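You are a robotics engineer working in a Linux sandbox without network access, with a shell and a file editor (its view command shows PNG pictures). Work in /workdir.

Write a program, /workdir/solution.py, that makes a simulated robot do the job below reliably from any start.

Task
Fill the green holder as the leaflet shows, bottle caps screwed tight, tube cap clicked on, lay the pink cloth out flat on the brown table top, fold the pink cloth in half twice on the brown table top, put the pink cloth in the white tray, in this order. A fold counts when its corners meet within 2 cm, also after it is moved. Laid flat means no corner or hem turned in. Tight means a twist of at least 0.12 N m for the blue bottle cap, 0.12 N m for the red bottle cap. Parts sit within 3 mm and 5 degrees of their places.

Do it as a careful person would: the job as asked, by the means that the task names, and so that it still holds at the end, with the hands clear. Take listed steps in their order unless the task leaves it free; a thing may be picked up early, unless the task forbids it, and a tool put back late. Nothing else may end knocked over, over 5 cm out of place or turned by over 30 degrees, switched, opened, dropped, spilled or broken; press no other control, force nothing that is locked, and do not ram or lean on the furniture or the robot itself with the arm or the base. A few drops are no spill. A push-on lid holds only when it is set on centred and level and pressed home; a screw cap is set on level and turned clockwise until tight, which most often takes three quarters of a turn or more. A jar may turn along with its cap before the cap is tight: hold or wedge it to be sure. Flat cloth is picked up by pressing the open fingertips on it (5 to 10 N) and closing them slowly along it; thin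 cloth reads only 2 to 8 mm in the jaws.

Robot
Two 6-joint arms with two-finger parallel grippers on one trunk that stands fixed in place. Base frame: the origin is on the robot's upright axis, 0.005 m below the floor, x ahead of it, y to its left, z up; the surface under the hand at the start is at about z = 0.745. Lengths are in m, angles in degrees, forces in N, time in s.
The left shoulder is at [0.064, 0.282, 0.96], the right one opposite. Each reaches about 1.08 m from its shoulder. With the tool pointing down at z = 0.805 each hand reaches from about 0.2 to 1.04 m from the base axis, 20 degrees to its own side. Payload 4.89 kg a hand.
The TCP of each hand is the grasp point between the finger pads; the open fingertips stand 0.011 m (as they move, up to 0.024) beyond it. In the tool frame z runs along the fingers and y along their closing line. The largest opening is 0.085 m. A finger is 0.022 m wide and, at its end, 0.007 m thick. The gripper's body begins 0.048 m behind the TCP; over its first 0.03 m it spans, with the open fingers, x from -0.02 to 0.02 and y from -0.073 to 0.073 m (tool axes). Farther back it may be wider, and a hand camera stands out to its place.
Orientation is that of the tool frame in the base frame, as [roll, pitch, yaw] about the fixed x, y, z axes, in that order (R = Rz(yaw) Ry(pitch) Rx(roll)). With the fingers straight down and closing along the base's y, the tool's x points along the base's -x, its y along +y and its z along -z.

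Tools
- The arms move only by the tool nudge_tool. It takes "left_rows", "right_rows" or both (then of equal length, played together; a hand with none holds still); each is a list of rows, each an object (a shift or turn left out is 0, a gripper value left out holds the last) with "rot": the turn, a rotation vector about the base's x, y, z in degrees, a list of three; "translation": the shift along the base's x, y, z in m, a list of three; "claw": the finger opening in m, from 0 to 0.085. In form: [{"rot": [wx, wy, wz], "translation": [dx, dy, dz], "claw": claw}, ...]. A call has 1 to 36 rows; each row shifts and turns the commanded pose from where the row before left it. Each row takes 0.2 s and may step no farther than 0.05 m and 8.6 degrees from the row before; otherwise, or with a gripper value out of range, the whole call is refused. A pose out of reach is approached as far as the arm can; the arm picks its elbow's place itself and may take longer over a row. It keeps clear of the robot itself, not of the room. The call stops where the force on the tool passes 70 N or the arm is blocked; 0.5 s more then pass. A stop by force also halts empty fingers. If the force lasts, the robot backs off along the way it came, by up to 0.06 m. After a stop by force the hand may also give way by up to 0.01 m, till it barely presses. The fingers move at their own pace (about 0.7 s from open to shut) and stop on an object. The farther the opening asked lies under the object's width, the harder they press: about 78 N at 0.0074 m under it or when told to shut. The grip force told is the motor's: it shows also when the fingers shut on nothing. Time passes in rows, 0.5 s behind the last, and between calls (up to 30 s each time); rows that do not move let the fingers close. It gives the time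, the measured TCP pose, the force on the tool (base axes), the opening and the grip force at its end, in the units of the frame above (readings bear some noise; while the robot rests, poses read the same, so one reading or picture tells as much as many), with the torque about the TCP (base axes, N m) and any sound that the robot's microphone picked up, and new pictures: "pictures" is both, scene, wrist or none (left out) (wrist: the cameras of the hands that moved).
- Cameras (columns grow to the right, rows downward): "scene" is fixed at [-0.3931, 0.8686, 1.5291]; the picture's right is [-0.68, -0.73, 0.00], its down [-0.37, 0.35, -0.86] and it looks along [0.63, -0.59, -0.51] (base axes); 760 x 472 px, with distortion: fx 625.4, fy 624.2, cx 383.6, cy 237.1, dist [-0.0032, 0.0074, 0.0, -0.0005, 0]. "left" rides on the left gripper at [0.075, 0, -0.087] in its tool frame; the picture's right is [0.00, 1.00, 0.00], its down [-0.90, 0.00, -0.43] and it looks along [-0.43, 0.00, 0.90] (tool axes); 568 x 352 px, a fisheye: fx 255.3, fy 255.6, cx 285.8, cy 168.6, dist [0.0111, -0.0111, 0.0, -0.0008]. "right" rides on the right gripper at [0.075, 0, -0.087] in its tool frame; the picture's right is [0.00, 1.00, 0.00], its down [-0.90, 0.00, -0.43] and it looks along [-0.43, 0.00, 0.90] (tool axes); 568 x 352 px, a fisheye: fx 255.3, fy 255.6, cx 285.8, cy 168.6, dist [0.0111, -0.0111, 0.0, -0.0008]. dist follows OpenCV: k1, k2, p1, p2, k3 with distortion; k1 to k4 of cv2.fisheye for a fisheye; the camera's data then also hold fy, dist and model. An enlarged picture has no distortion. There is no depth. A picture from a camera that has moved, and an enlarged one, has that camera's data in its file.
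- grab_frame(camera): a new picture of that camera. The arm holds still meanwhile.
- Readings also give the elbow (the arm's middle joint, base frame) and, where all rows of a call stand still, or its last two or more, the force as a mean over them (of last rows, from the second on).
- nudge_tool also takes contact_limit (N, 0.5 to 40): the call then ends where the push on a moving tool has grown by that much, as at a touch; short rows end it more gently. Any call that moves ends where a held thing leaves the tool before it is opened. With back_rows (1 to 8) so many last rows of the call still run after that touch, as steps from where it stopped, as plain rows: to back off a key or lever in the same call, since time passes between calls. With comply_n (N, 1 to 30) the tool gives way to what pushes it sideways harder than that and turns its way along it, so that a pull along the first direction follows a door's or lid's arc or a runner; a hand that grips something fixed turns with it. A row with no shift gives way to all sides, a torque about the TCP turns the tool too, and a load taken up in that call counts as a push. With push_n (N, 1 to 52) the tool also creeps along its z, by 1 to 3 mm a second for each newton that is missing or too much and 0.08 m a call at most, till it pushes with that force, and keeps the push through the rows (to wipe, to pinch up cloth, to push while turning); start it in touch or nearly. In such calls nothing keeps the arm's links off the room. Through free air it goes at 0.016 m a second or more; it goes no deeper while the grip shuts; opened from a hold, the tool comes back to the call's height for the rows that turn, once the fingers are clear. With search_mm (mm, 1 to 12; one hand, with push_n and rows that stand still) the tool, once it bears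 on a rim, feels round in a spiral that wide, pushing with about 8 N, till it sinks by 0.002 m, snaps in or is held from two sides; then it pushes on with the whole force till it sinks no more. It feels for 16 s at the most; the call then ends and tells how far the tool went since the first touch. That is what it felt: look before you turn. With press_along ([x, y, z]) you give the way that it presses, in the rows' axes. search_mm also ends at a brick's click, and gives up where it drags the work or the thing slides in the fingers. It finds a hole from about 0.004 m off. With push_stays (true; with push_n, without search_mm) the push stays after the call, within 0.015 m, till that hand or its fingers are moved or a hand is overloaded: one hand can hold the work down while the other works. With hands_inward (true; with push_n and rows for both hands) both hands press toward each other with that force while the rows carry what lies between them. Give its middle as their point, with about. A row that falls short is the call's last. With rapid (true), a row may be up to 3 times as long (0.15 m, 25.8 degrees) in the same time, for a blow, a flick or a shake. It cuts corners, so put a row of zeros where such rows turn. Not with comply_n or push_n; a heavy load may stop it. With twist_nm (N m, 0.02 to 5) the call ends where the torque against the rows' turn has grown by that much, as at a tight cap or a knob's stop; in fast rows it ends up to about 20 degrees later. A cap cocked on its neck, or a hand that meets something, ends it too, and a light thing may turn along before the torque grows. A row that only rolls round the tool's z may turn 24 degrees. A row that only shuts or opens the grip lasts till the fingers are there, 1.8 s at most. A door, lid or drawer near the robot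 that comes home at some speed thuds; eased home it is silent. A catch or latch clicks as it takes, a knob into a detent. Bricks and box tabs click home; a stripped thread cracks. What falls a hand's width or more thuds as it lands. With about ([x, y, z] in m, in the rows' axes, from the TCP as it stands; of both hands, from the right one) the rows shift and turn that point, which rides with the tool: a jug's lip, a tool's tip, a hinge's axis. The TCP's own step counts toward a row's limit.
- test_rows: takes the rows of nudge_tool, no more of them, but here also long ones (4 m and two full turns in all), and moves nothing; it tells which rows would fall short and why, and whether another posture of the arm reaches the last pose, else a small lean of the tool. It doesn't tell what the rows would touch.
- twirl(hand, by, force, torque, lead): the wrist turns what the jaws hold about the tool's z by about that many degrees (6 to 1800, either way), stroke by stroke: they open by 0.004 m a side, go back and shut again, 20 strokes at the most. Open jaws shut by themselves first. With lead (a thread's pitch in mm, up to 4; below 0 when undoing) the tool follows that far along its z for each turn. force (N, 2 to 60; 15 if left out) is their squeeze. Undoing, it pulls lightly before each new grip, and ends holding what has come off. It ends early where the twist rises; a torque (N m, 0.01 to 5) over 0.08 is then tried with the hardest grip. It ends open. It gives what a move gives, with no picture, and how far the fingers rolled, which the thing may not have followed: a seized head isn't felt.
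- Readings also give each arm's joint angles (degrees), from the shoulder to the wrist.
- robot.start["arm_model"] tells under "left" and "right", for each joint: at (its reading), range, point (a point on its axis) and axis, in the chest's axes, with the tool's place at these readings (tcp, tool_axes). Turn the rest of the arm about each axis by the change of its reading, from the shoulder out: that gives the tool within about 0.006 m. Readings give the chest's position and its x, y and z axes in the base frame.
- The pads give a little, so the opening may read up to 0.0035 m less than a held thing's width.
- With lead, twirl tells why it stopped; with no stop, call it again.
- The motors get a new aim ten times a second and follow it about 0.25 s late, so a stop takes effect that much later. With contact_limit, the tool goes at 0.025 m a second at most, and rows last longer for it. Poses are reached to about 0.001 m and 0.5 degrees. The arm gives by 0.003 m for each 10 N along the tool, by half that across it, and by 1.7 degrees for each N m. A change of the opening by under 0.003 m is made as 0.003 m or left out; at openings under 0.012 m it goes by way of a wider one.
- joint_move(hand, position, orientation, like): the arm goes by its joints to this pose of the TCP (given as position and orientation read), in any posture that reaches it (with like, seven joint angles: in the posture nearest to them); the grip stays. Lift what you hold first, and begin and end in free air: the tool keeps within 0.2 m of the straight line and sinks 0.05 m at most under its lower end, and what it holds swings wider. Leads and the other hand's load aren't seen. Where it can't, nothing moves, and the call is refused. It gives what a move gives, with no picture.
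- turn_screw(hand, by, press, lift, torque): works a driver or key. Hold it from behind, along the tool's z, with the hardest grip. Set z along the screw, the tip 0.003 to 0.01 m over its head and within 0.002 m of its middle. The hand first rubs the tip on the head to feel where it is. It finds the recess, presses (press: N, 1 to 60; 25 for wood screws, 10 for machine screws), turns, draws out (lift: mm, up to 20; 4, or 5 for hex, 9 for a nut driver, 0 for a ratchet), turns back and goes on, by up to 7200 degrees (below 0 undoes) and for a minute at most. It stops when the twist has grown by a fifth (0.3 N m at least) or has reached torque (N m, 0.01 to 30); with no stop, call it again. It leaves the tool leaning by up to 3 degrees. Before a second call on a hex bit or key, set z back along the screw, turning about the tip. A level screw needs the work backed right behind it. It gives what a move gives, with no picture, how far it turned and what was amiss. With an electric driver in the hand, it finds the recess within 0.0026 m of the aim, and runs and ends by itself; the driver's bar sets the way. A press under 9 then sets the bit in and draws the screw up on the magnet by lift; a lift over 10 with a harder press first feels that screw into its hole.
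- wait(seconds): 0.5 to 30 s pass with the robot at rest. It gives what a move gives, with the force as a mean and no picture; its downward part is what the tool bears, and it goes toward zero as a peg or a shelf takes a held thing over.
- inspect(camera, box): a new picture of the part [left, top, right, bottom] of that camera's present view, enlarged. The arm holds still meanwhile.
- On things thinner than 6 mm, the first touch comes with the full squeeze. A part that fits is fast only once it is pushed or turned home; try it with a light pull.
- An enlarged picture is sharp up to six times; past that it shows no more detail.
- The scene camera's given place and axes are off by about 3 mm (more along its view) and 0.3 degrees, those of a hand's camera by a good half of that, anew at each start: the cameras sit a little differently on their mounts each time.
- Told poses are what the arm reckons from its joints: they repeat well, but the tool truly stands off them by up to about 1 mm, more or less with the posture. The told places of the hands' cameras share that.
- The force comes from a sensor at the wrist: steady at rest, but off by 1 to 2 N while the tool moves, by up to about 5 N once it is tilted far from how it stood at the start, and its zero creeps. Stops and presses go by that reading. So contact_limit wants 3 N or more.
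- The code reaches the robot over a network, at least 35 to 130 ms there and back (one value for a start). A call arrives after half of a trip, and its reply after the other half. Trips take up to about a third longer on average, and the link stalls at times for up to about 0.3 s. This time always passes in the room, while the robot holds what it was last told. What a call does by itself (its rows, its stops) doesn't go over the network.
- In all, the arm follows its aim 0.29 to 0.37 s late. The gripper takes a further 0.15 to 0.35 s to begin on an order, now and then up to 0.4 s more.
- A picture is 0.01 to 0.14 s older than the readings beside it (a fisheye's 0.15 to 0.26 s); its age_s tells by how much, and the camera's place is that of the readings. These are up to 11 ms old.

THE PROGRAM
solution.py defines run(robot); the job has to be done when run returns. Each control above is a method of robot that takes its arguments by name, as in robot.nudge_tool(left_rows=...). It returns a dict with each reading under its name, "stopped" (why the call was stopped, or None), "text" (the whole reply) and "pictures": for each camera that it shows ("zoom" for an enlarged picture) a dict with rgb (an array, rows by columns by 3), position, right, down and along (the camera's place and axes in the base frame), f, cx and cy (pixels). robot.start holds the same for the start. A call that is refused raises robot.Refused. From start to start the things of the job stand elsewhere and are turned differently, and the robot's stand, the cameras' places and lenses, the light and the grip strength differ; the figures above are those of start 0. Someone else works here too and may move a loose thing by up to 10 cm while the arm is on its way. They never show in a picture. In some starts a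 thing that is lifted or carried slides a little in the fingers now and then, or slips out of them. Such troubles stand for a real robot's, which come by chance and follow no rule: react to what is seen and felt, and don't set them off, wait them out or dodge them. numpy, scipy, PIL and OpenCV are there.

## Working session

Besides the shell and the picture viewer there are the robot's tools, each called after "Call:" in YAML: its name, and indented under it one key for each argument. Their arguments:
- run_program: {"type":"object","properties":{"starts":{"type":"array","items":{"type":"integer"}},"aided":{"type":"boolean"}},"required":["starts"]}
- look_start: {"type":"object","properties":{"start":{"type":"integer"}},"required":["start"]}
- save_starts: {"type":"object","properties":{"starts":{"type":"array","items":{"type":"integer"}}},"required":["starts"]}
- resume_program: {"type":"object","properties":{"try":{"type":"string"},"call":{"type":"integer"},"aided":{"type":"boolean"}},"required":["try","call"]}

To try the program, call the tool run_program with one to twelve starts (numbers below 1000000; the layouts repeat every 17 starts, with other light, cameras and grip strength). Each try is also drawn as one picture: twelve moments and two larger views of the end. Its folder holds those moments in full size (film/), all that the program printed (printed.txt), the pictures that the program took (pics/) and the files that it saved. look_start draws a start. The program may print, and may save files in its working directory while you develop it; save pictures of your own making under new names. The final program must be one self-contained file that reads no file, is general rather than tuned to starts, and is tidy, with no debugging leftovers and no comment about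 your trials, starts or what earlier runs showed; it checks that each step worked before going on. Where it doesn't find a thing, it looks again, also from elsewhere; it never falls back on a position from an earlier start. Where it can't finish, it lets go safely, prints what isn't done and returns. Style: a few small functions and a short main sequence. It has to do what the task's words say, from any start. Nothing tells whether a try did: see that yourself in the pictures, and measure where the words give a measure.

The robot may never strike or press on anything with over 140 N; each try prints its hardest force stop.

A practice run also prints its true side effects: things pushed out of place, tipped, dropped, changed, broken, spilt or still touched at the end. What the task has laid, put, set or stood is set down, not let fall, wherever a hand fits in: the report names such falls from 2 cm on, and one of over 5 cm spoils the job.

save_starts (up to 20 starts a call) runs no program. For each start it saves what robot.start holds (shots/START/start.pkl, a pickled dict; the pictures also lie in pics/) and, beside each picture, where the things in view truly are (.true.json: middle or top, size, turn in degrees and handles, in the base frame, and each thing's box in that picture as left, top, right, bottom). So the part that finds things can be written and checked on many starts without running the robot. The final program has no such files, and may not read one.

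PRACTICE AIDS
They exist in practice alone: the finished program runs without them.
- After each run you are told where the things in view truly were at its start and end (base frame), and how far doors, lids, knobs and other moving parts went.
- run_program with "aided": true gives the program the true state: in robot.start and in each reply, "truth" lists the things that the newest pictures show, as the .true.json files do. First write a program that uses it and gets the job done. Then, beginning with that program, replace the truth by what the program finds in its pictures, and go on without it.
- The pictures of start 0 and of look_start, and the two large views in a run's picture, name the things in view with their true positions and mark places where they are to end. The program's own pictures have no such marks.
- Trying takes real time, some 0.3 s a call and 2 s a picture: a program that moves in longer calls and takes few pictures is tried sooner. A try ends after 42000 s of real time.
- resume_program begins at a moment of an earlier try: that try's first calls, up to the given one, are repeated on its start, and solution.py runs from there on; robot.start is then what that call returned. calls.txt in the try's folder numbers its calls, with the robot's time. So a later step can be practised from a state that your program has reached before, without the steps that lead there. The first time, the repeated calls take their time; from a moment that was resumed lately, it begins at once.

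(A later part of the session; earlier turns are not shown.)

```bash
cd /workdir && cat src/10_motion.py src/20_vision.py
```

```text
"""Fill the wiping-kit holder, then spread the pink cloth, fold it twice and lay it in the tray."""
import contextlib
import functools
import itertools
from dataclasses import dataclass

import cv2
import numpy as np
from scipy import ndimage
from scipy.optimize import least_squares, minimize
from scipy.spatial import ConvexHull, KDTree
from scipy.spatial.transform import Rotation

HANDS = ("left", "right")
X, Y, Z = np.eye(3)
DOWN = np.diag([-1.0, 1.0, -1.0])
OPEN = 0.085


class Trouble(Exception):
    """A step did not work out."""


class Missed(Trouble):
    """A grip came to nothing, and may simply be tried again."""


# ---------------------------------------------------------------- geometry

def unit(v):
    v = np.asarray(v, float)
    return v / np.maximum(np.linalg.norm(v, axis=-1, keepdims=True), 1e-12)


def norm(v):
    return np.linalg.norm(v, axis=-1)


def turn(axis, degrees):
    return Rotation.from_rotvec(unit(axis) * np.radians(degrees)).as_matrix()


def rotvec(matrix):
    return Rotation.from_matrix(matrix).as_rotvec(degrees=True)


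def heading(v):
    return np.degrees(np.arctan2(v[1], v[0]))


def level(degrees):
    return np.array([np.cos(np.radians(degrees)), np.sin(np.radians(degrees)), 0.0])


def wrap(degrees, period=360):
    return (degrees + period / 2) % period - period / 2


def at_height(point, z):
    return np.array([point[0], point[1], z])


class Pose:
    """A rigid frame: position p and rotation matrix R."""

    def __init__(self, p=(0, 0, 0), R=None):
        self.p = np.array(p, float)
        self.R = np.eye(3) if R is None else np.array(R, float)

    def __matmul__(self, other):
        return Pose(self(other.p), self.R @ other.R)

    def __call__(self, points):
        return np.asarray(points, float) @ self.R.T + self.p

    def inv(self):
        return Pose(-self.p @ self.R, self.R.T)

    def shifted(self, by):
        return Pose(self.p + by, self.R)

    def varied(self, step):
        """Shifted by step[:3] and turned about its origin by the rotation vector step[3:]."""
        return Pose(self.p + step[:3], Rotation.from_rotvec(step[3:]).as_matrix() @ self.R)

    def toward(self, other, share):
        spin = Rotation.from_matrix(other.R @ self.R.T).as_rotvec()
        return self.varied(np.r_[other.p - self.p, spin] * share)


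def hand_down(point, camera_side, lean=0.0):
    """Fingers down at a point, the camera toward a heading; lean tips the wrist away from the camera."""
    return Pose(point, turn(Z, camera_side + 180) @ turn(Y, lean) @ DOWN)


# ---------------------------------------------------------------- arms

class Arm:
    """Closed-form reach and wrist roll of one arm, with the elbow up."""

    def __init__(self, model, chest):
        points, axes = np.array(model["point"]) + chest, np.array(model["axis"])
        gap = lambda a, b, axis: norm(np.cross(b - a, unit(axis)))
        self.base = at_height(points[0], points[1][2])
        self.longest = gap(points[1], points[3], axes[1]) + gap(points[3], points[4], axes[1])
        self.offset = (points[5] - self.base) @ unit(axes[1])
        self.wrist = gap(points[5], points[6], axes[6])
        self.flange = gap(points[5], model["tcp"] + chest, axes[5])
        self.table = None

    def wrist_links(self, p, along):
        """The axis of the middle wrist joint, and the three wrist joints' places up to the forearm's end."""
        centre = p - self.flange * along
        out = centre - self.base
        across = level(heading(out) + 90 - np.degrees(np.arcsin(np.clip(self.offset / norm(out[:2]), -1, 1))))
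        axis = np.cross(along, across)
        return axis, centre - np.cumsum([0 * Z, self.wrist * unit(axis), self.offset * across], axis=0)

    def wrist_points(self, pose):
        """Points all round the wrist's housings."""
        joints = self.wrist_links(pose.p, pose.R[:, 2])[1]
        line = np.linspace(joints[:-1], joints[1:], 5).reshape(-1, 1, 3)
        return (line + 0.062 * unit(list(itertools.product((-1, 0, 1), repeat=3)))).reshape(-1, 3)

    def roll(self, pose):
        back = -self.wrist_links(pose.p, pose.R[:, 2])[0]
        return np.degrees(np.arctan2(np.cross(back, pose.R[:, 0]) @ pose.R[:, 2], back @ pose.R[:, 0]))

    def reaches(self, pose):
        """Whether the pose is in reach, with the wrist short of the wall at the table's right end."""
        axis, joints = self.wrist_links(pose.p, pose.R[:, 2])
        if self.table and self.table.inv()(joints)[:, 1].min() < -0.515:
            return False
        return 0.2 < norm(joints[2] - self.base) < self.longest - 0.006 and norm(axis) > 0.35 and abs(self.roll(pose)) < 171

    def within_reach(self, pose):
        """The pose, drawn toward the arm's base if it lies too far out."""
        for _ in range(3):
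            excess = norm(self.wrist_links(pose.p, pose.R[:, 2])[1][2] - self.base) - self.longest + 0.004
            if excess > 0:
                pose = pose.shifted(unit(at_height(self.base - pose.p, 0)) * excess)
        return pose

    def between(self, start, end, share):
        """A pose on the way from start to end that keeps the wrist roll inside its range."""
        p = start.p + (end.p - start.p) * share
        along = unit(start.R[:, 2] * (1 - share) + end.R[:, 2] * share)
        roll = self.roll(start) * (1 - share) + self.roll(end) * share
        x = turn(along, roll) @ -unit(self.wrist_links(p, along)[0])
        return Pose(p, np.c_[x, np.cross(along, x), along])


def resample(paths, step, degrees):
    """Spread rows evenly over dense paths (one per hand), so that no row is longer than asked."""
    lengths = [[max(norm(b.p - a.p) / step, norm(rotvec(b.R @ a.R.T)) / degrees)
                for a, b in zip(path, path[1:])] for path in paths.values()]
    run = np.r_[0, np.cumsum(np.max(lengths, axis=0) + 1e-9)]
    marks = np.interp(np.linspace(0, run[-1], int(np.ceil(run[-1])) + 1), run, np.arange(len(run)))
    index = np.minimum(marks.astype(int), len(run) - 2)
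    return {hand: [path[i].toward(path[i + 1], mark - i) for i, mark in zip(index, marks)]
            for hand, path in paths.items()}


def rows_along(path):
    return [{"translation": (b.p - a.p).tolist(), "rot": rotvec(b.R @ a.R.T).tolist()} for a, b in zip(path, path[1:])]


class Rig:
    """The robot with its latest readings, and moves given as poses."""

    def __init__(self, robot):
        self.robot = robot
        self.reading = dict(robot.start)
        chest = np.array(robot.start["chest position"])
        self.arm = {hand: Arm(robot.start["arm_model"][hand], chest) for hand in HANDS}
        self.mount, self.browns, self.heard, self.strength = {hand: Pose() for hand in HANDS}, {}, "", 0.0

    def call(self, control, **arguments):
        reply = getattr(self.robot, control)(**arguments)
        self.reading.update(reply)
        self.heard += str(reply.get("heard", ""))
        self.strength = max(self.strength, *(self.reading[hand + "_grip_force"] for hand in HANDS))
        return reply

    def pose(self, hand):
        angles = self.reading[hand + "_orientation"]
        return Pose(self.reading[hand + "_position"], Rotation.from_euler("xyz", angles, degrees=True).as_matrix())

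    def width(self, hand):
        return self.reading[hand + "_gripper_width"]

    def rows(self, rows, **options):
        """Play rows for one or both hands; tells why they were stopped, or None."""
        for first in range(0, max(map(len, rows.values())), 36):
            part = {hand + "_rows": each[first:first + 36] for hand, each in rows.items()}
            reply = self.call("nudge_tool", **part, **options)
            if reply["stopped"] or "out of reach" in reply["text"]:
                return reply["stopped"] or "out of reach"
        return None

    def follow(self, paths, step=0.045, degrees=8.0, claw=None, rest=0, **options):
        """Run the hands together through dense lists of poses, from where they stand."""
        paths = resample({hand: [self.pose(hand)] + list(path) for hand, path in paths.items()}, step, degrees)
        rows = {hand: rows_along([start, *map(self.arm[hand].within_reach, way)]) + [{}] * rest
                for hand, (start, *way) in paths.items()}
        if claw is not None:
            for each in rows.values():
                each[0]["claw"] = float(min(claw, OPEN))
        return self.rows(rows, **options)

    def route(self, hand, *stops):
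        legs = zip((self.pose(hand),) + stops, stops)
        return [self.arm[hand].between(a, b, share) for a, b in legs for share in np.linspace(0, 1, 13)[1:]]

    def move(self, hand, *stops, **options):
        return self.follow({hand: self.route(hand, *stops)}, **options)

    def move_both(self, stops, **options):
        return self.follow({hand: self.route(hand, *each) for hand, each in stops.items()}, **options)

    def shift(self, hand, by, **options):
        return self.follow({hand: [self.pose(hand).shifted(by)]}, **options)

    def can_move(self, stops):
        """Whether the arms would get through the poses, with arms and hands clear of each other."""
        routes = {hand: self.route(hand, *each) for hand, each in stops.items()}
        pairs = zip(*(routes.get(hand, itertools.repeat(self.pose(hand))) for hand in HANDS))
        if min(hand_gap(left.inv() @ right) for left, right in pairs) < 0.006:
            return False
        skip = 4 if max(map(len, stops.values())) <= 12 else 6
        rows = {hand + "_rows": rows_along(([self.pose(hand)] + route)[::skip]) for hand, route in routes.items()}
        try:
            return "fall short" not in self.robot.test_rows(**rows)["text"]
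        except self.robot.Refused:
            return False

    def grip(self, hands, width, **options):
        return self.rows({hand: [{"claw": float(np.clip(width, 0, OPEN))}] for hand in hands}, **options)


# ---------------------------------------------------------------- pictures

# Hues as (log red/green, log blue/green), counted from the hue of the brown table top; shade deepens them.
HUES = {"brown": [(0, 0), (-0.04, 0.06)], "white": [(-0.22, 0.24), (-0.17, 0.13), (-0.28, 0.08)],
        "pink": [(0.03, 0.32), (0.1, 0.23)], "yellow": [(-0.06, -0.55), (0, -1.1)], "orange": [(0.48, -0.62), (0.5, -1.0)],
        "red": [(0.5, 0.2), (0.85, -0.15), (0.92, -0.55)], "purple": [(0.08, 0.7), (0.33, 1.05)],
        "blue": [(-0.52, 0.65), (-0.7, 0.85)], "teal": [(-0.83, 0.28)], "green": [(-0.55, -0.05), (-0.95, -0.3)]}
COLOURS = list(HUES) + ["black"]
CAMERA = Pose([0.075, 0, -0.087], np.c_[Y, unit([-0.9026, 0, -0.4305]), unit([-0.4305, 0, 0.9026])])
FREE_VIEW = 17.0


class View:
    """An enlarged (distortion-free) picture of a hand camera, with the colour of each pixel."""

    def __init__(self, rig, hand, picture):
        self.mount, self.hand = rig.mount, hand
        self.tool, self.opening = rig.pose(hand), rig.width(hand)
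        axes = np.c_[picture["right"], picture["down"], picture["along"]]
        self.told = Pose(picture["position"], Rotation.from_matrix(axes).as_matrix())
        self.f, self.middle = picture["f"], np.array([picture["cx"], picture["cy"]])
        self.rgb = np.asarray(picture["rgb"], np.float32)
        self.shape = self.rgb.shape[:2]
        self.hidden = shadow(self, self.tool, fingers(self.opening))
        self.classify(rig.browns)

    @property
    def camera(self):
        return self.told @ self.mount[self.hand]

    def classify(self, browns):
        logs = np.log(cv2.GaussianBlur(self.rgb, (0, 0), 1.0) + 4)
        tones = np.dstack([logs[..., [0, 2]] - logs[..., [1]], logs.mean(axis=2)])
        some = tones[::4, ::4][self.hidden[::4, ::4] == 0]
        brown = browns.get(self.hand, np.array([0.2, -0.28, 4.5]))
        for reach in (0.1, 0.08) if self.hand in browns else (0.2, 0.14, 0.1, 0.08):
            near = (norm(some[:, :2] - brown[:2]) < reach) & (some[:, 2] > 3.7)
            if near.mean() > 0.06:
                brown = np.median(some[near], axis=0)
        if near.mean() > 0.35:
            browns[self.hand] = brown
        self.hue, self.light = np.float32(tones - brown)[..., :2], tones[..., 2] - brown[2]
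        gaps = [np.min([norm(self.hue - np.float32(hue)) for hue in hues], axis=0) for hues in HUES.values()]
        self.colours = np.argmin(gaps, axis=0)
        dark = self.light < np.where(self.mask("white"), -0.55, -1.0)
        self.colours[dark & self.mask("brown", "white", "pink")] = COLOURS.index("black")

    def mask(self, *names):
        return np.isin(self.colours, [COLOURS.index(name) for name in names])

    def pixels(self, points):
        local = self.camera.inv()(points)
        return local[..., :2] / np.maximum(local[..., 2:], 1e-3) * self.f + self.middle

    def on_plane(self, pixels, z):
        camera = self.camera
        rays = np.c_[(np.reshape(pixels, (-1, 2)) - self.middle) / self.f, np.ones(np.size(pixels) // 2)] @ camera.R.T
        return camera.p + rays * (z - camera.p[2]) / np.minimum(rays[:, 2:], -0.02)

    def holds(self, pixels, margin=2):
        return np.all((pixels >= margin) & (pixels < np.array(self.shape[::-1]) - 1 - margin), axis=-1)


def picture(rig, hand, points):
    """An enlarged picture that takes in the given points, as far as the camera sees them."""
    lens = rig.robot.start["pictures"][hand]
    local = (rig.pose(hand) @ CAMERA).inv()(points)
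    angle = np.minimum(np.arctan2(norm(local[:, :2]), local[:, 2]), 1.0)
    spots = unit(local[:, :2]) * angle[:, None] * lens["f"] + [lens["cx"], lens["cy"]]
    size = np.array(lens["rgb"].shape[1::-1])
    low = np.clip(spots.min(axis=0), 0, size - 60)
    high = np.clip(spots.max(axis=0), low + 60, size)
    reply = rig.call("inspect", camera=hand, box=[int(v) for v in (*low, *high)])
    return View(rig, hand, reply["pictures"]["zoom"])


def ring(centre, radius):
    return np.array([centre + radius * level(angle) for angle in range(0, 360, 30)])


def viewpoint(arm, target, height, side=180.0):
    """A reachable hand pose whose camera sees the target, clear of the fingers, from about overhead."""
    for back in np.arange(0, 0.6, 0.02):
        eye = target + height * Z + back * unit(at_height(arm.base - target, 0))
        along = unit(target - eye)
        right = unit(np.cross(along, level(side)))
        pose = Pose(eye, turn(right, -FREE_VIEW) @ np.c_[right, np.cross(along, right), along]) @ CAMERA.inv()
        if arm.reaches(pose):
            return pose
    raise Trouble("a place to look at is out of reach")


def outlines(mask, least):
    """Outer contours of the mask's patches of at least so many pixels, the largest first."""
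    found = cv2.findContours(mask.astype(np.uint8), cv2.RETR_EXTERNAL, cv2.CHAIN_APPROX_NONE)[0]
    found = sorted(found, key=cv2.contourArea, reverse=True)
    return [each[:, 0].astype(float) for each in found if cv2.contourArea(each) >= least]
```

```bash
cd /workdir && cat src/60_cloth.py src/70_spread.py
```

```text
# ---------------------------------------------------------------- the cloth's outline

SIDE = 0.3


@dataclass
class Corner:
    """A pointed place of the outline, with the straight stretches that leave it."""
    index: int
    p: np.ndarray
    inward: np.ndarray
    angle: float
    blunt: float
    runs: tuple

    @property
    def flaw(self):
        return abs(self.angle - 85) / 12 + self.blunt / 0.006 + sum(20 / len(run) for run in self.runs)


class Outline:
    """The cloth's edge as seen from above: anticlockwise points a millimetre apart."""

    def __init__(self, points):
        if np.sum(np.cross(points, np.roll(points, -1, axis=0))[:, 2]) < 0:
            points = points[::-1]
        loop = ndimage.gaussian_filter1d(points, 1.0, axis=0, mode="wrap")
        loop = np.r_[loop, loop[:1]]
        run = np.r_[0, np.cumsum(norm(np.diff(loop, axis=0)))]
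        self.points = np.stack([np.interp(np.arange(0, run[-1], 0.001), run, axis) for axis in loop.T], axis=1)
        moments = cv2.moments(np.float32(self.points[:, :2] * 1000))
        self.open = moments["m00"] * 1e-6 / SIDE ** 2
        self.centre = np.r_[np.array([moments["m10"], moments["m01"]]) / moments["m00"] / 1000, points[0, 2]]
        self.corners = self.find_corners()

    def box(self, table):
        """The frame and the two side lengths of the tightest rectangle round it, turned least from the table's."""
        middle, _, angle = cv2.minAreaRect(np.float32(self.points[:, :2]))
        frame = Pose(at_height(middle, table.p[2]), turn(Z, wrap(angle - heading(table.R[:, 0]), 90)) @ table.R)
        return frame, np.ptp(frame.inv()(self.points), axis=0)[:2]

    def tips(self, table):
        """The four outermost points, as [near, far] pairs for the left and for the right hand."""
        local = self.box(table)[0].inv()(self.points)
        return {hand: np.array([at_height(self.points[np.argmax(local @ (x, y, 0))], table.p[2]) for x in (-1, 1)])
                for hand, y in zip(HANDS, (1, -1))}

    def missing(self, *tips):
        """How much of a square corner's point is missing at the bluntest of some tips."""
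        ways = [unit(at_height(tip - self.centre, 0)) for tip in tips]
        ends = [self.points[(self.points - tip) @ way > -0.015] @ np.cross(Z, way) for tip, way in zip(tips, ways)]
        return max(0, max(map(np.ptp, ends)) / 2 - 0.015)

    def find_corners(self):
        ahead, behind = (unit(np.roll(self.points, n, axis=0) - self.points) for n in (-14, 14))
        bend = 180 - np.degrees(np.arctan2(np.cross(ahead, behind)[:, 2], np.sum(ahead * behind, axis=1))) % 360
        peaks = np.flatnonzero((bend > 40) & (bend == ndimage.maximum_filter1d(bend, 21, mode="wrap")))
        return sorted((self.corner_at(index) for index in peaks), key=lambda corner: corner.flaw)

    def corner_at(self, index):
        legs = [self.points[(index + way * np.arange(320)) % len(self.points)] for way in (1, -1)]
        ways = [unit(leg[18:26].mean(axis=0) - leg[4:12].mean(axis=0)) for leg in legs]
        feet = [leg[4:26].mean(axis=0) for leg in legs]
        along = np.linalg.lstsq(np.c_[ways[0], -ways[1]], feet[1] - feet[0], rcond=None)[0]
        blunt = norm(self.points - feet[0] - along[0] * ways[0]).min()
        point = feet[0] + along[0] * ways[0] if blunt < 0.004 else self.points[index]
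        angle = np.degrees(np.arccos(np.clip(ways[0] @ ways[1], -1, 1)))
        return Corner(index, point, unit(ways[0] + ways[1]), angle, blunt, tuple(straight_part(leg) for leg in legs))

    def whole_edges(self):
        """Pairs of square corners, anticlockwise, with a straight side of the cloth between them; the best first."""
        found = []
        for a, b in itertools.permutations([corner for corner in self.corners if 55 < corner.angle < 112], 2):
            side = np.roll(self.points, -a.index, axis=0)[:(b.index - a.index) % len(self.points)]
            bow, short = norm(np.cross(side - a.p, unit(b.p - a.p))).max(), SIDE - norm(b.p - a.p)
            if bow < 0.025 and -0.02 < short < 0.04:
                found.append((a.flaw + b.flaw + max(short, 0) / 0.015 + bow / 0.01, a, b))
        return [pair for _, *pair in sorted(found, key=lambda each: each[0])]


def straight_part(leg):
    """The start of a stretch of outline, up to its first kink or clear bend."""
    index = np.arange(16, len(leg) - 10)
    before, after = unit(leg[index] - leg[index - 10]), unit(leg[index + 10] - leg[index])
    overall = unit(leg[index] - leg[0])
    ends = (np.sum(before * after, axis=1) < np.cos(np.radians(24))) | (np.sum(overall * after, axis=1) < np.cos(np.radians(32)))
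    return leg[:index[ends.argmax()] + 5] if ends.any() else leg


def cloth_in(view, z):
    pink = cv2.morphologyEx(view.mask("pink").astype(np.uint8), cv2.MORPH_OPEN, np.ones((3, 3), np.uint8))
    found = outlines(pink, 400)
    if not found:
        raise Trouble("the pink cloth was not found")
    return Outline(view.on_plane(found[0], z + 0.002))


# ---------------------------------------------------------------- handling the cloth

FRONT = -0.348
LANE = -0.02
PINCH = 0.04
LAYER = 0.0007
INSET = 0.032
ROUNDS = 20
FLAT = 0.95
BLUNT = 0.007
DIAGONAL = SIDE * 2 ** 0.5
# Ways of the fingertips in the table's frame, as (x, y, z) or (x, z).
TRAILING = ((-0.21, 0.07, 0.43), (-0.205, -0.04, 0.345), (-0.18, -0.35, 0.04))
OVER_EDGE = ((-0.25, 0.31), (FRONT - 0.052, 0.3), (FRONT - 0.042, 0.05), (-0.2, 0.035))
TOWARD_ROBOT = ((-0.12, 0.32), (0.0, 0.31), (-0.02, 0.25), (-0.26, 0.04), (FRONT + 0.038, 0.004))


def at_least(pose, z):
    return pose.shifted(Z * max(0, z - pose.p[2]))


def apart(poses, by, up):
    """The hands' poses, lifted and drawn away from each other."""
    middle = np.mean([pose.p for pose in poses.values()], axis=0)
    return {hand: pose.shifted(unit(at_height(pose.p - middle, 0)) * by + Z * up) for hand, pose in poses.items()}


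def park(rig, scene, *hands):
    aside = {"left": 0.36, "right": -0.36}
    clear = apart({hand: at_least(rig.pose(hand), scene.z + 0.17) for hand in HANDS}, 0.06, 0)
    rig.move_both({hand: (clear[hand], hand_down(scene.table([-0.33, aside[hand], 0.25]), 180)) for hand in hands})


def look_down(rig, scene, hand, target, height, radius):
    rig.move(hand, at_least(rig.pose(hand), scene.z + 0.12), viewpoint(rig.arm[hand], target, height), claw=OPEN, rest=1)
    return picture(rig, hand, ring(target, radius))


def see_cloth(rig, scene, hand="left", whole=True, y=LANE):
    """The cloth's outline from above; from higher up if it does not show."""
    view = look_down(rig, scene, hand, scene.table([-0.16, y, 0]), 0.38, 0.25)
    with contextlib.suppress(Trouble):
        outline = cloth_in(view, scene.z)
        if not whole or view.holds(view.pixels(outline.points)).all():
            return outline
    return cloth_in(look_down(rig, scene, hand, scene.table([-0.16, y, 0]), 0.5, 0.45), scene.z)


def stance(rig, scene, hand, point, side):
    """The most upright pose with the fingertips at a point and the camera to a side, and what it costs."""
    for lean in (0, 10, -10, 20, -20, 30, -30, 40, -40):
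        pose = hand_down(point, side, lean)
        pose = pose.shifted(0.009 * abs(np.sin(np.radians(lean))) * Z - pose.R[:, 2] * fingertip(0))
        if rig.arm[hand].reaches(pose) and all(scene.clearance(pose(hand_points(each))) > 0.005 for each in (PINCH, 0)):
            return pose, abs(lean) + abs(rig.arm[hand].roll(pose)) / 20
    return None, np.inf


def courses(rig, scene, marks):
    """Poses for the hands through marks {hand: (fingertip point, heading of the pinched ridge)}; None if there are none."""
    options = {hand: [] for hand in marks[0]}
    for hand, flip in itertools.product(options, (0, 180)):
        poses, costs = zip(*(stance(rig, scene, hand, mark[hand][0], mark[hand][1] + flip) for mark in marks))
        if np.isfinite(sum(costs)):
            rolls = [rig.arm[hand].roll(pose) for pose in (rig.pose(hand),) * holds_cloth(rig, hand) + poses]
            options[hand] += [(np.mean(costs), poses)] * bool(np.all(abs(np.diff(rolls)) < 160))
    for choice in sorted(itertools.product(*options.values()), key=lambda choice: sum(cost for cost, _ in choice)):
        ways = {hand: poses for hand, (_, poses) in zip(options, choice)}
        if gets_through(rig, scene, ways):
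            return ways
    return None


def approach(rig, scene, ways):
    """The stops by which the empty hands come to hover where their ways begin: they line up before they close in."""
    poses = {hand: way[0] for hand, way in ways.items()}
    return {hand: (rig.pose(hand),) * 4 if holds_cloth(rig, hand) else
            (at_least(rig.pose(hand), scene.z + 0.12), rig.arm[hand].within_reach(wide), pose.shifted(Z * 0.08), pose.shifted(Z * 0.03))
            for (hand, pose), wide in zip(poses.items(), apart(poses, max(0, 0.11 - spacing(poses) / 2), 0.13).values())}


def spacing(poses):
    return norm(np.ptp([pose.p for pose in poses.values()], axis=0))


def gets_through(rig, scene, ways):
    return rig.can_move({hand: (*stops, *ways[hand]) for hand, stops in approach(rig, scene, ways).items()})


def holds_cloth(rig, *hands):
    return all(LAYER < rig.width(hand) < 0.014 for hand in hands)


def touch_down(rig, scene, ways, opening):
    """Bring the empty hands down to where their ways begin; tells which hands these are."""
    if not ways:
        raise Trouble("the hands cannot get at the cloth")
    poses = {hand: way[0] for hand, way in ways.items() if not holds_cloth(rig, hand)}
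    if rig.move_both({hand: stops for hand, stops in approach(rig, scene, ways).items() if hand in poses}, claw=opening):
        raise Trouble("the hands were stopped on their way to the cloth")
    rig.follow({hand: [pose.shifted(Z * 0.001)] for hand, pose in poses.items()}, step=0.005, contact_limit=8)
    return list(poses)


def squeeze(rig, hands):
    """Ease and shut again those jaws that have stalled short of their full force."""
    for _ in range(3):
        weak = [hand for hand in hands if rig.reading[hand + "_grip_force"] < 0.7 * rig.strength]
        if weak:
            rig.rows({hand: [{"claw": max(0.0035, rig.width(hand) + 0.001)}, {"claw": 0.0}] for hand in weak})


def pinch(rig, scene, ways, inward=None):
    """Press the open fingertips on the cloth, shut them along it and lift it a little; a hand that misses goes inward."""
    for _ in range(3 if inward else 1):
        hands = touch_down(rig, scene, ways, PINCH)
        closing = [{}] * 3 + [{"claw": PINCH * share} for share in (3 / 4, 2 / 4, 1 / 4, 0)] + [{}] * 3
        rig.rows({hand: closing for hand in hands}, push_n=7)
        squeeze(rig, hands)
        rig.follow({hand: [rig.pose(hand).shifted(Z * 0.015)] for hand in hands}, step=0.01, claw=0)
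        thin = [hand for hand in hands if rig.width(hand) < 2 * LAYER]
        if not thin:
            return
        rig.grip(thin, PINCH)
        ways = inward and {hand: [way[0].shifted(inward[hand] * 0.01), *way[1:]] for hand, way in ways.items()}
    raise Trouble("the cloth was not caught")


def draw(rig, ways, part=slice(None), **options):
    """Take the pinched cloth along a part of the ways."""
    stopped = rig.move_both({hand: way[part] for hand, way in ways.items()}, **options)
    if not holds_cloth(rig, *ways):
        raise Trouble("the cloth has slipped out")
    if stopped and "contact_limit" not in options:
        raise Trouble("the hands were stopped: " + stopped)


def smooth_off(rig, scene, *hands):
    """Open the fingers while they press on the cloth, so that they spread the pinched ridge again."""
    rig.rows({hand: [{}] * 2 + [{"claw": (PINCH + 0.005) * share} for share in (1 / 3, 2 / 3, 1)] for hand in hands}, push_n=5)
    rig.follow({hand: [at_least(rig.pose(hand), scene.z + 0.09)] for hand in hands}, step=0.02)


def put_down(rig, scene):
    """Trail what a hand still holds of the cloth onto the free part of the table, and take the hands away."""
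    for last, hand in enumerate(sorted(HANDS, key=lambda hand: holds_cloth(rig, hand))):
        if last and holds_cloth(rig, hand):
            way = [hand_down(scene.table(place), 180) for place in ((-0.21, 0.14, 0.36), (-0.19, -0.17, 0.045))]
            rig.move(hand, at_least(rig.pose(hand), scene.z + 0.15), *way, step=0.03)
        rig.grip([hand], PINCH)
        park(rig, scene, hand)


def abreast(scene, x, y, z, span, ridges, yaw=0.0):
    """A mark for both hands side by side, at a place in the table's frame."""
    frame = scene.table @ Pose([x, y, z], turn(Z, yaw))
    return {hand: (frame(Y * sign * span / 2), heading(frame.R[:, 0]) - sign * ridges) for hand, sign in zip(HANDS, (1, -1))}


def laying_marks(scene, grasp, ridges, places, span, y):
    """From a grasp up to the first place with the cloth slack, and then through all places with the hands a span apart."""
    left, right = (scene.table.inv()(grasp[hand][0]) for hand in HANDS)
    slack, (x, z) = min(norm(left - right), span) - 0.035, places[0]
    halfway = abreast(scene, *((left + right)[:2] / 4 + (x / 2, y / 2)), 0.17, slack, ridges, wrap(heading(left - right) - 90) / 2)
    return [grasp, halfway, abreast(scene, x, y, z, slack, ridges)] + [abreast(scene, x, y, z, span, ridges) for x, z in places]


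def lay_out(rig, scene, grasp, ridges, places, span, y=LANE):
    """Lift the cloth by two points, pull it taut between them and draw it through places onto the table."""
    for twists in sorted(itertools.product(*([0] if holds_cloth(rig, hand) else [0, 30, -30, 60, -60] for hand in HANDS)), key=norm):
        twisted = {hand: (grasp[hand][0], grasp[hand][1] + twist) for hand, twist in zip(HANDS, twists)}
        ways = courses(rig, scene, laying_marks(scene, twisted, ridges, places, span, y))
        if ways:
            break
    pinch(rig, scene, ways, {hand: level(ridge) for hand, (_, ridge) in grasp.items()})
    draw(rig, ways, slice(1, 3))
    draw(rig, ways, slice(3, 4), step=0.004, contact_limit=4)
    short = {hand: rig.pose(hand).p - way[3].p + unit(way[2].p - way[3].p) * 0.001 for hand, way in ways.items()}
    draw(rig, {hand: [pose.shifted(short[hand]) for pose in way] for hand, way in ways.items()}, slice(4, None), step=0.03)


def at_corner(corner):
    return corner.p + corner.inward * INSET, heading(corner.inward)


def lay_by_edge(rig, scene, a, b):
    """Lay the cloth out by the corners of one side: up over the table's edge, or toward the robot."""
    if unit(b.p - a.p) @ scene.table.R[:, 1] > -0.3:
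        lay_out(rig, scene, {"left": at_corner(b), "right": at_corner(a)}, 135, OVER_EDGE + ((-0.045, 0.004),), SIDE - 0.015)
    else:
        lay_out(rig, scene, {"left": at_corner(a), "right": at_corner(b)}, 45, TOWARD_ROBOT, SIDE - 0.015)
    smooth_off(rig, scene, *HANDS)


def held_point(rig, scene):
    return rig.pose("right")(Z * fingertip(0)), heading(scene.table.R[:, 1])


def trail(rig, scene, corners):
    """Hang the cloth from the right hand by one of some corners and trail it sideways onto the table; gives its far tip."""
    park(rig, scene, "left")
    along, ways = heading(scene.table.R[:, 1]), None
    for corner in corners:
        point, ridge = at_corner(corner)
        marks = [(point, ridge), (at_height(point, scene.z + 0.15), along + wrap(ridge - along) / 2)]
        ways = courses(rig, scene, [{"right": mark} for mark in marks + [(scene.table(place), along) for place in TRAILING]])
        if ways:
            break
    pinch(rig, scene, ways, ways and {"right": corner.inward})
    draw(rig, ways, slice(1, 3), rest=3)
    draw(rig, ways, slice(3, None), step=0.03)
    return max(see_cloth(rig, scene, whole=False).corners, key=lambda corner: norm(corner.p - held_point(rig, scene)[0]))


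def trail_by_corner(rig, scene, corners):
    """Trail the cloth, again and again by the tip that hung lowest, till its length shows that a corner is held."""
    for _ in range(4):
        tip = trail(rig, scene, corners)
        if norm(tip.p - held_point(rig, scene)[0]) > 0.265:
            return tip
        put_down(rig, scene)
        corners = sorted(see_cloth(rig, scene).corners, key=lambda corner: -corner.p @ scene.table.R[:, 1])
    raise Trouble("no corner of the cloth was caught")


def shake_out(rig, scene, outline):
    """Keep one corner in the right hand, and find the next one by way of a smooth triangle."""
    run = max(trail_by_corner(rig, scene, outline.corners).runs, key=len)
    point = run[min(len(run) - 15, 60)]
    inward = unit(at_height(held_point(rig, scene)[0] - point, 0))
    grasp = {"left": (point + inward * INSET, heading(inward)), "right": held_point(rig, scene)}
    lay_out(rig, scene, grasp, 90, OVER_EDGE + ((-0.06, 0.035),), 0.38, LANE - 0.05)
    smooth_off(rig, scene, "left")
    held = held_point(rig, scene)
    misplaced = lambda corner: max(0.04, abs(norm(corner.p - held[0]) - (SIDE - INSET))) * 2 + corner.p @ scene.table.R[:, 0]
    corner = min(see_cloth(rig, scene, whole=False).corners, key=lambda corner: misplaced(corner) + 0.01 * corner.flaw)
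    lay_out(rig, scene, {"left": at_corner(corner), "right": held}, 45, TOWARD_ROBOT, SIDE - 0.015)
    smooth_off(rig, scene, *HANDS)


def diagonals(tips):
    """Both diagonals as (left end, right end), the shorter one first."""
    return sorted(zip(tips["left"], tips["right"][::-1]), key=lambda ends: norm(ends[0] - ends[1]))


def stretch(rig, scene, outline, left, right):
    """Draw two opposite corners apart under the shut fingertips, which squares the cloth, and stroke their points flat."""
    outward = {"left": unit(left - right), "right": unit(right - left)}
    spots = {hand: end - outward[hand] * 0.024 for hand, end in zip(HANDS, (left, right))}
    touch_down(rig, scene, courses(rig, scene, [{hand: (spot, heading(spot - rig.arm[hand].base)) for hand, spot in spots.items()}]), 0)
    each = (DIAGONAL + 0.004 - norm(left - right)) / 2
    rig.rows({hand: [{}] * 2 + [{"translation": (outward[hand] * each / 4).tolist()}] * 4 for hand in HANDS},
             push_n=5, press_along=[0, 0, -1])
    for hand, end in zip(HANDS, (left, right)):
        stroke = [Z * 0.003] + [outward[hand] * (0.018 + outline.missing(end)) / 3] * 3 + [Z * -0.003]
        rig.rows({hand: [{"translation": shift.tolist()} for shift in stroke]})
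    rig.follow({hand: [at_least(rig.pose(hand), scene.z + 0.09)] for hand in HANDS}, step=0.02)


def spread_cloth(rig, scene):
    """Lay the cloth out till its whole square shows; a point that stays bent through two layings is stroked out."""
    reached, bent = 0.0, 0
    for attempt in range(ROUNDS):
        park(rig, scene, "right")
        outline = see_cloth(rig, scene)
        edges = outline.whole_edges() if outline.open > min(reached + 0.05, 0.75) else []
        short, long = diagonals(outline.tips(scene.table))
        skew, missing = norm(np.subtract(*long)) - norm(np.subtract(*short)), outline.missing(*short, *long)
        square = len(edges) >= 4 and outline.open > 0.84 and missing < BLUNT
        if square and outline.open > FLAT - 0.0015 * attempt and skew < 0.007 + 0.0003 * attempt:
            return outline
        reached = outline.open if edges else 0.0
        bent = bent % 2 + 1 if outline.open > 0.84 and BLUNT <= missing < 0.02 else 0
        try:
            if square or bent == 2:
                stretch(rig, scene, outline, *(short if square or outline.missing(*short) >= BLUNT else long))
            elif edges:
                lay_by_edge(rig, scene, *edges[0])
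            else:
                shake_out(rig, scene, outline)
        except Trouble as trouble:
            print("Trying again:", trouble)
            put_down(rig, scene)
    raise Trouble("the pink cloth does not lie flat")
```

```bash
cd /workdir; cat b.sh mk.sh lg.sh; cat exp/rel.py exp/cap.py exp/zz.py; ls runs/085_start24; ./lg.sh 085_start24 200 | tail -30
```

```text
#!/bin/bash
cd /workdir; cat src/*.py exp/dbg.py "$@" exp/zz.py > solution.py; python3 -m py_compile solution.py; python3 chk.py; date
#!/bin/bash
# mk.sh RUN driver... : resume build with that run's table frame
cd /workdir; R=$1; shift
python3 - $R <<'PY'
import re,sys,pickle,glob
L=open(f'runs/{sys.argv[1]}/log.txt').read(); m=re.search(r'TABLE (\[.*?\]) (\S+)',L)
d=pickle.load(open(sorted(glob.glob(f'runs/{sys.argv[1]}/view*.pkl'))[-1],'rb'))
M={h:(p.tolist(),R.tolist()) for h,(p,R) in d['mount'].items()}; B={h:b.tolist() for h,b in d['browns'].items()}
open('exp/now.py','w').write(f'''
def resumed_scene(robot):
    rig=resumed(robot); scene=given_scene({m[1]},{m[2]}); log('TABLE',{m[1]},{m[2]}); log('KIT DONE')
    rig.mount.update({{h:Pose(*m) for h,m in {M}.items()}}); rig.browns.update({{h:np.array(b) for h,b in {B}.items()}}); rig.arm['right'].table=scene.table
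    return rig,scene
''')
PY
./b.sh exp/k0.py exp/c0.py exp/h1.py exp/rel.py exp/res.py exp/known.py exp/now.py "$@"
#!/bin/bash
# lg.sh run [pattern] : log lines without plain calls
grep -vE '^\[[0-9]+\]     t=' runs/$1/log.txt | cut -c1-${2:-260}
_z0=[]
def rel(rig,tag,fresh=False):
    if fresh: rig.call('grab_frame',camera='left')
    t=truth(rig,'pink cloth')
    if not t or 'own_corners' not in t: return
    c=_S[0].table.inv()(t['own_corners'])
    if tag=='fold2': _z0[:]=[np.argsort(c[:,2])]
    if tag=='fold1':
        o=np.argsort(c[:,0]); p=[c[o[:2]],c[o[2:]]]; p=[q[np.argsort(q[:,2])] for q in p]
        log('REL',tag,[((q[1]-q[0])*1000).round().astype(int).tolist() for q in p],'near',p[0].mean(0)[:2]); return
    d=((c-c.mean(0))*1000)[_z0[0]]; log('REL',tag,d.round().astype(int).tolist(),'max',round(1000*norm(c[:,None]-c).max()),c.mean(0)[:2]); return c
_neat2=neat
_R=[None]
def neat(scene,o,longest,least):
    rel(_R[0],{.465:'fold1',.235:'fold2'}.get(least,'tray')); return _neat2(scene,o,longest,least)
_ri=Rig.__init__
def _rinit(self,robot): _ri(self,robot); _R[0]=self
Rig.__init__=_rinit
_rr=Rig.rows
def _rows(self,rows,**k):
    r=_rr(self,rows,**k)
    if k.get('push_n')==9:
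        log('LEAN',round(np.degrees(np.arccos(-self.pose('left').R[2,2]))))
        if _z0 and 'truth' in self.reading: rel(self,'slid',True)
    return r
Rig.rows=_rows
CAP=[1150]
_cc=Rig.call
class TimeUp(Exception): pass
def _capped(self,control,**kw):
    if self.reading['time']>CAP[0]: raise TimeUp()
    return _cc(self,control,**kw)
Rig.call=_capped
_run=run
def run(robot):
    try: _run(robot)
    except Exception:
        import traceback; log('CRASH',traceback.format_exc())
c000.jpg
c001.jpg
c005.jpg
c006.jpg
calls.txt
film
film.png
log.txt
pics
printed.txt
solution.py
view000.pkl
view001.pkl
view002.pkl
view003.pkl
view004.pkl
view005.pkl
view006.pkl
[12] CLOTH  [[-0.182, 0.097, 0.004], [-0.198, 0.095, 0.012], [-0.187, 0.093, 0.009], [-0.188, 0.099, 0.004]] 0.26 0.769
[12] REL patted [[1, 3, -3], [7, 1, -3], [2, -3, 2], [-9, -1, 5]] max 18 [-0.1888  0.0963]
[14] >> slide_tray
[21] TRAY [-0.1707 -0.2824  0.    ] [-0.1745 -0.2811  0.    ] [-0.1723 -0.2829  0.0102]
[21] >> take_at_edge
[25] LEAN 46
[26] REL slid [[0, 8, -5], [6, 6, -4], [2, -8, 2], [-8, -7, 6]] max 22 [-0.215   0.1003]
[31] SCOOPW 0.0036,0.0032
[40] >> slide_tray
[47] TRAY [-0.1452 -0.327   0.    ] [-0.1475 -0.3285  0.    ] [-0.1458 -0.3282  0.0102]
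[49] OUTLINE v 5 area 0.27 edges [] [([-0.222, -0.245], 90, 1.3, [149, 150]), ([-0.213, -0.396], 96, 1.9, [136, 150]), ([-0.078, -0.396], 112, 0.4, [21, 137]), ([-0.073, -0.229], 113, 1.4, [149, 25]),
[49] CLOTH  [[-0.077, -0.234, 0.009], [-0.094, -0.247, 0.024], [-0.072, -0.256, 0.03], [-0.076, -0.236, 0.011]] 0.27 0.774
[49] REL tray [[4, 7, -8], [3, 9, -10], [8, -13, 12], [-14, -4, 6]] max 31 [-0.0796 -0.2432]
[49] STEP tray 0 [0.1599 0.1675] 0.27
[51] OUTLINE v 6 area 0.269 edges [] [([-0.222, -0.246], 93, 1.2, [151, 149]), ([-0.213, -0.397], 95, 2.3, [135, 151]), ([-0.078, -0.397], 112, 0.3, [21, 136]), ([-0.075, -0.23], 115, 1.3, [149, 23]),
[51] CLOTH  [[-0.077, -0.234, 0.009], [-0.094, -0.247, 0.024], [-0.072, -0.256, 0.03], [-0.076, -0.236, 0.011]] 0.27 0.774
[55] CRASH Traceback (most recent call last):
  File "solution.py", line 1996, in run
    try: _run(robot)
         ~~~~^^^^^^^
  File "solution.py", line 1993, in run
    put_away(rig,scene,o); o=see_cloth(rig,scene,'right',y=TRAY_Y); pat(rig,scene,'right',o);  o=see_cloth(rig,scene,'right',y=TRAY_Y); rel(rig,'patted')
                                                                    ~~~^^^^^^^^^^^^^^^^^^^^^
  File "solution.py", line 1663, in pat
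    touch_down(rig, scene, courses(rig, scene, [{hand: (spot, heading(spot - rig.arm[hand].base))}]), 0)
    ~~~~~~~~~~^^^^^^^^^^^^^^^^^^^^^^^^^^^^^^^^^^^^^^^^^^^^^^^^^^^^^^^^^^^^^^^^^^^^^^^^^^^^^^^^^^^^^^^^^^
  File "solution.py", line 1357, in touch_down
    raise Trouble("the hands cannot get at the cloth")
<run_path>.Trouble: the hands cannot get at the cloth
```

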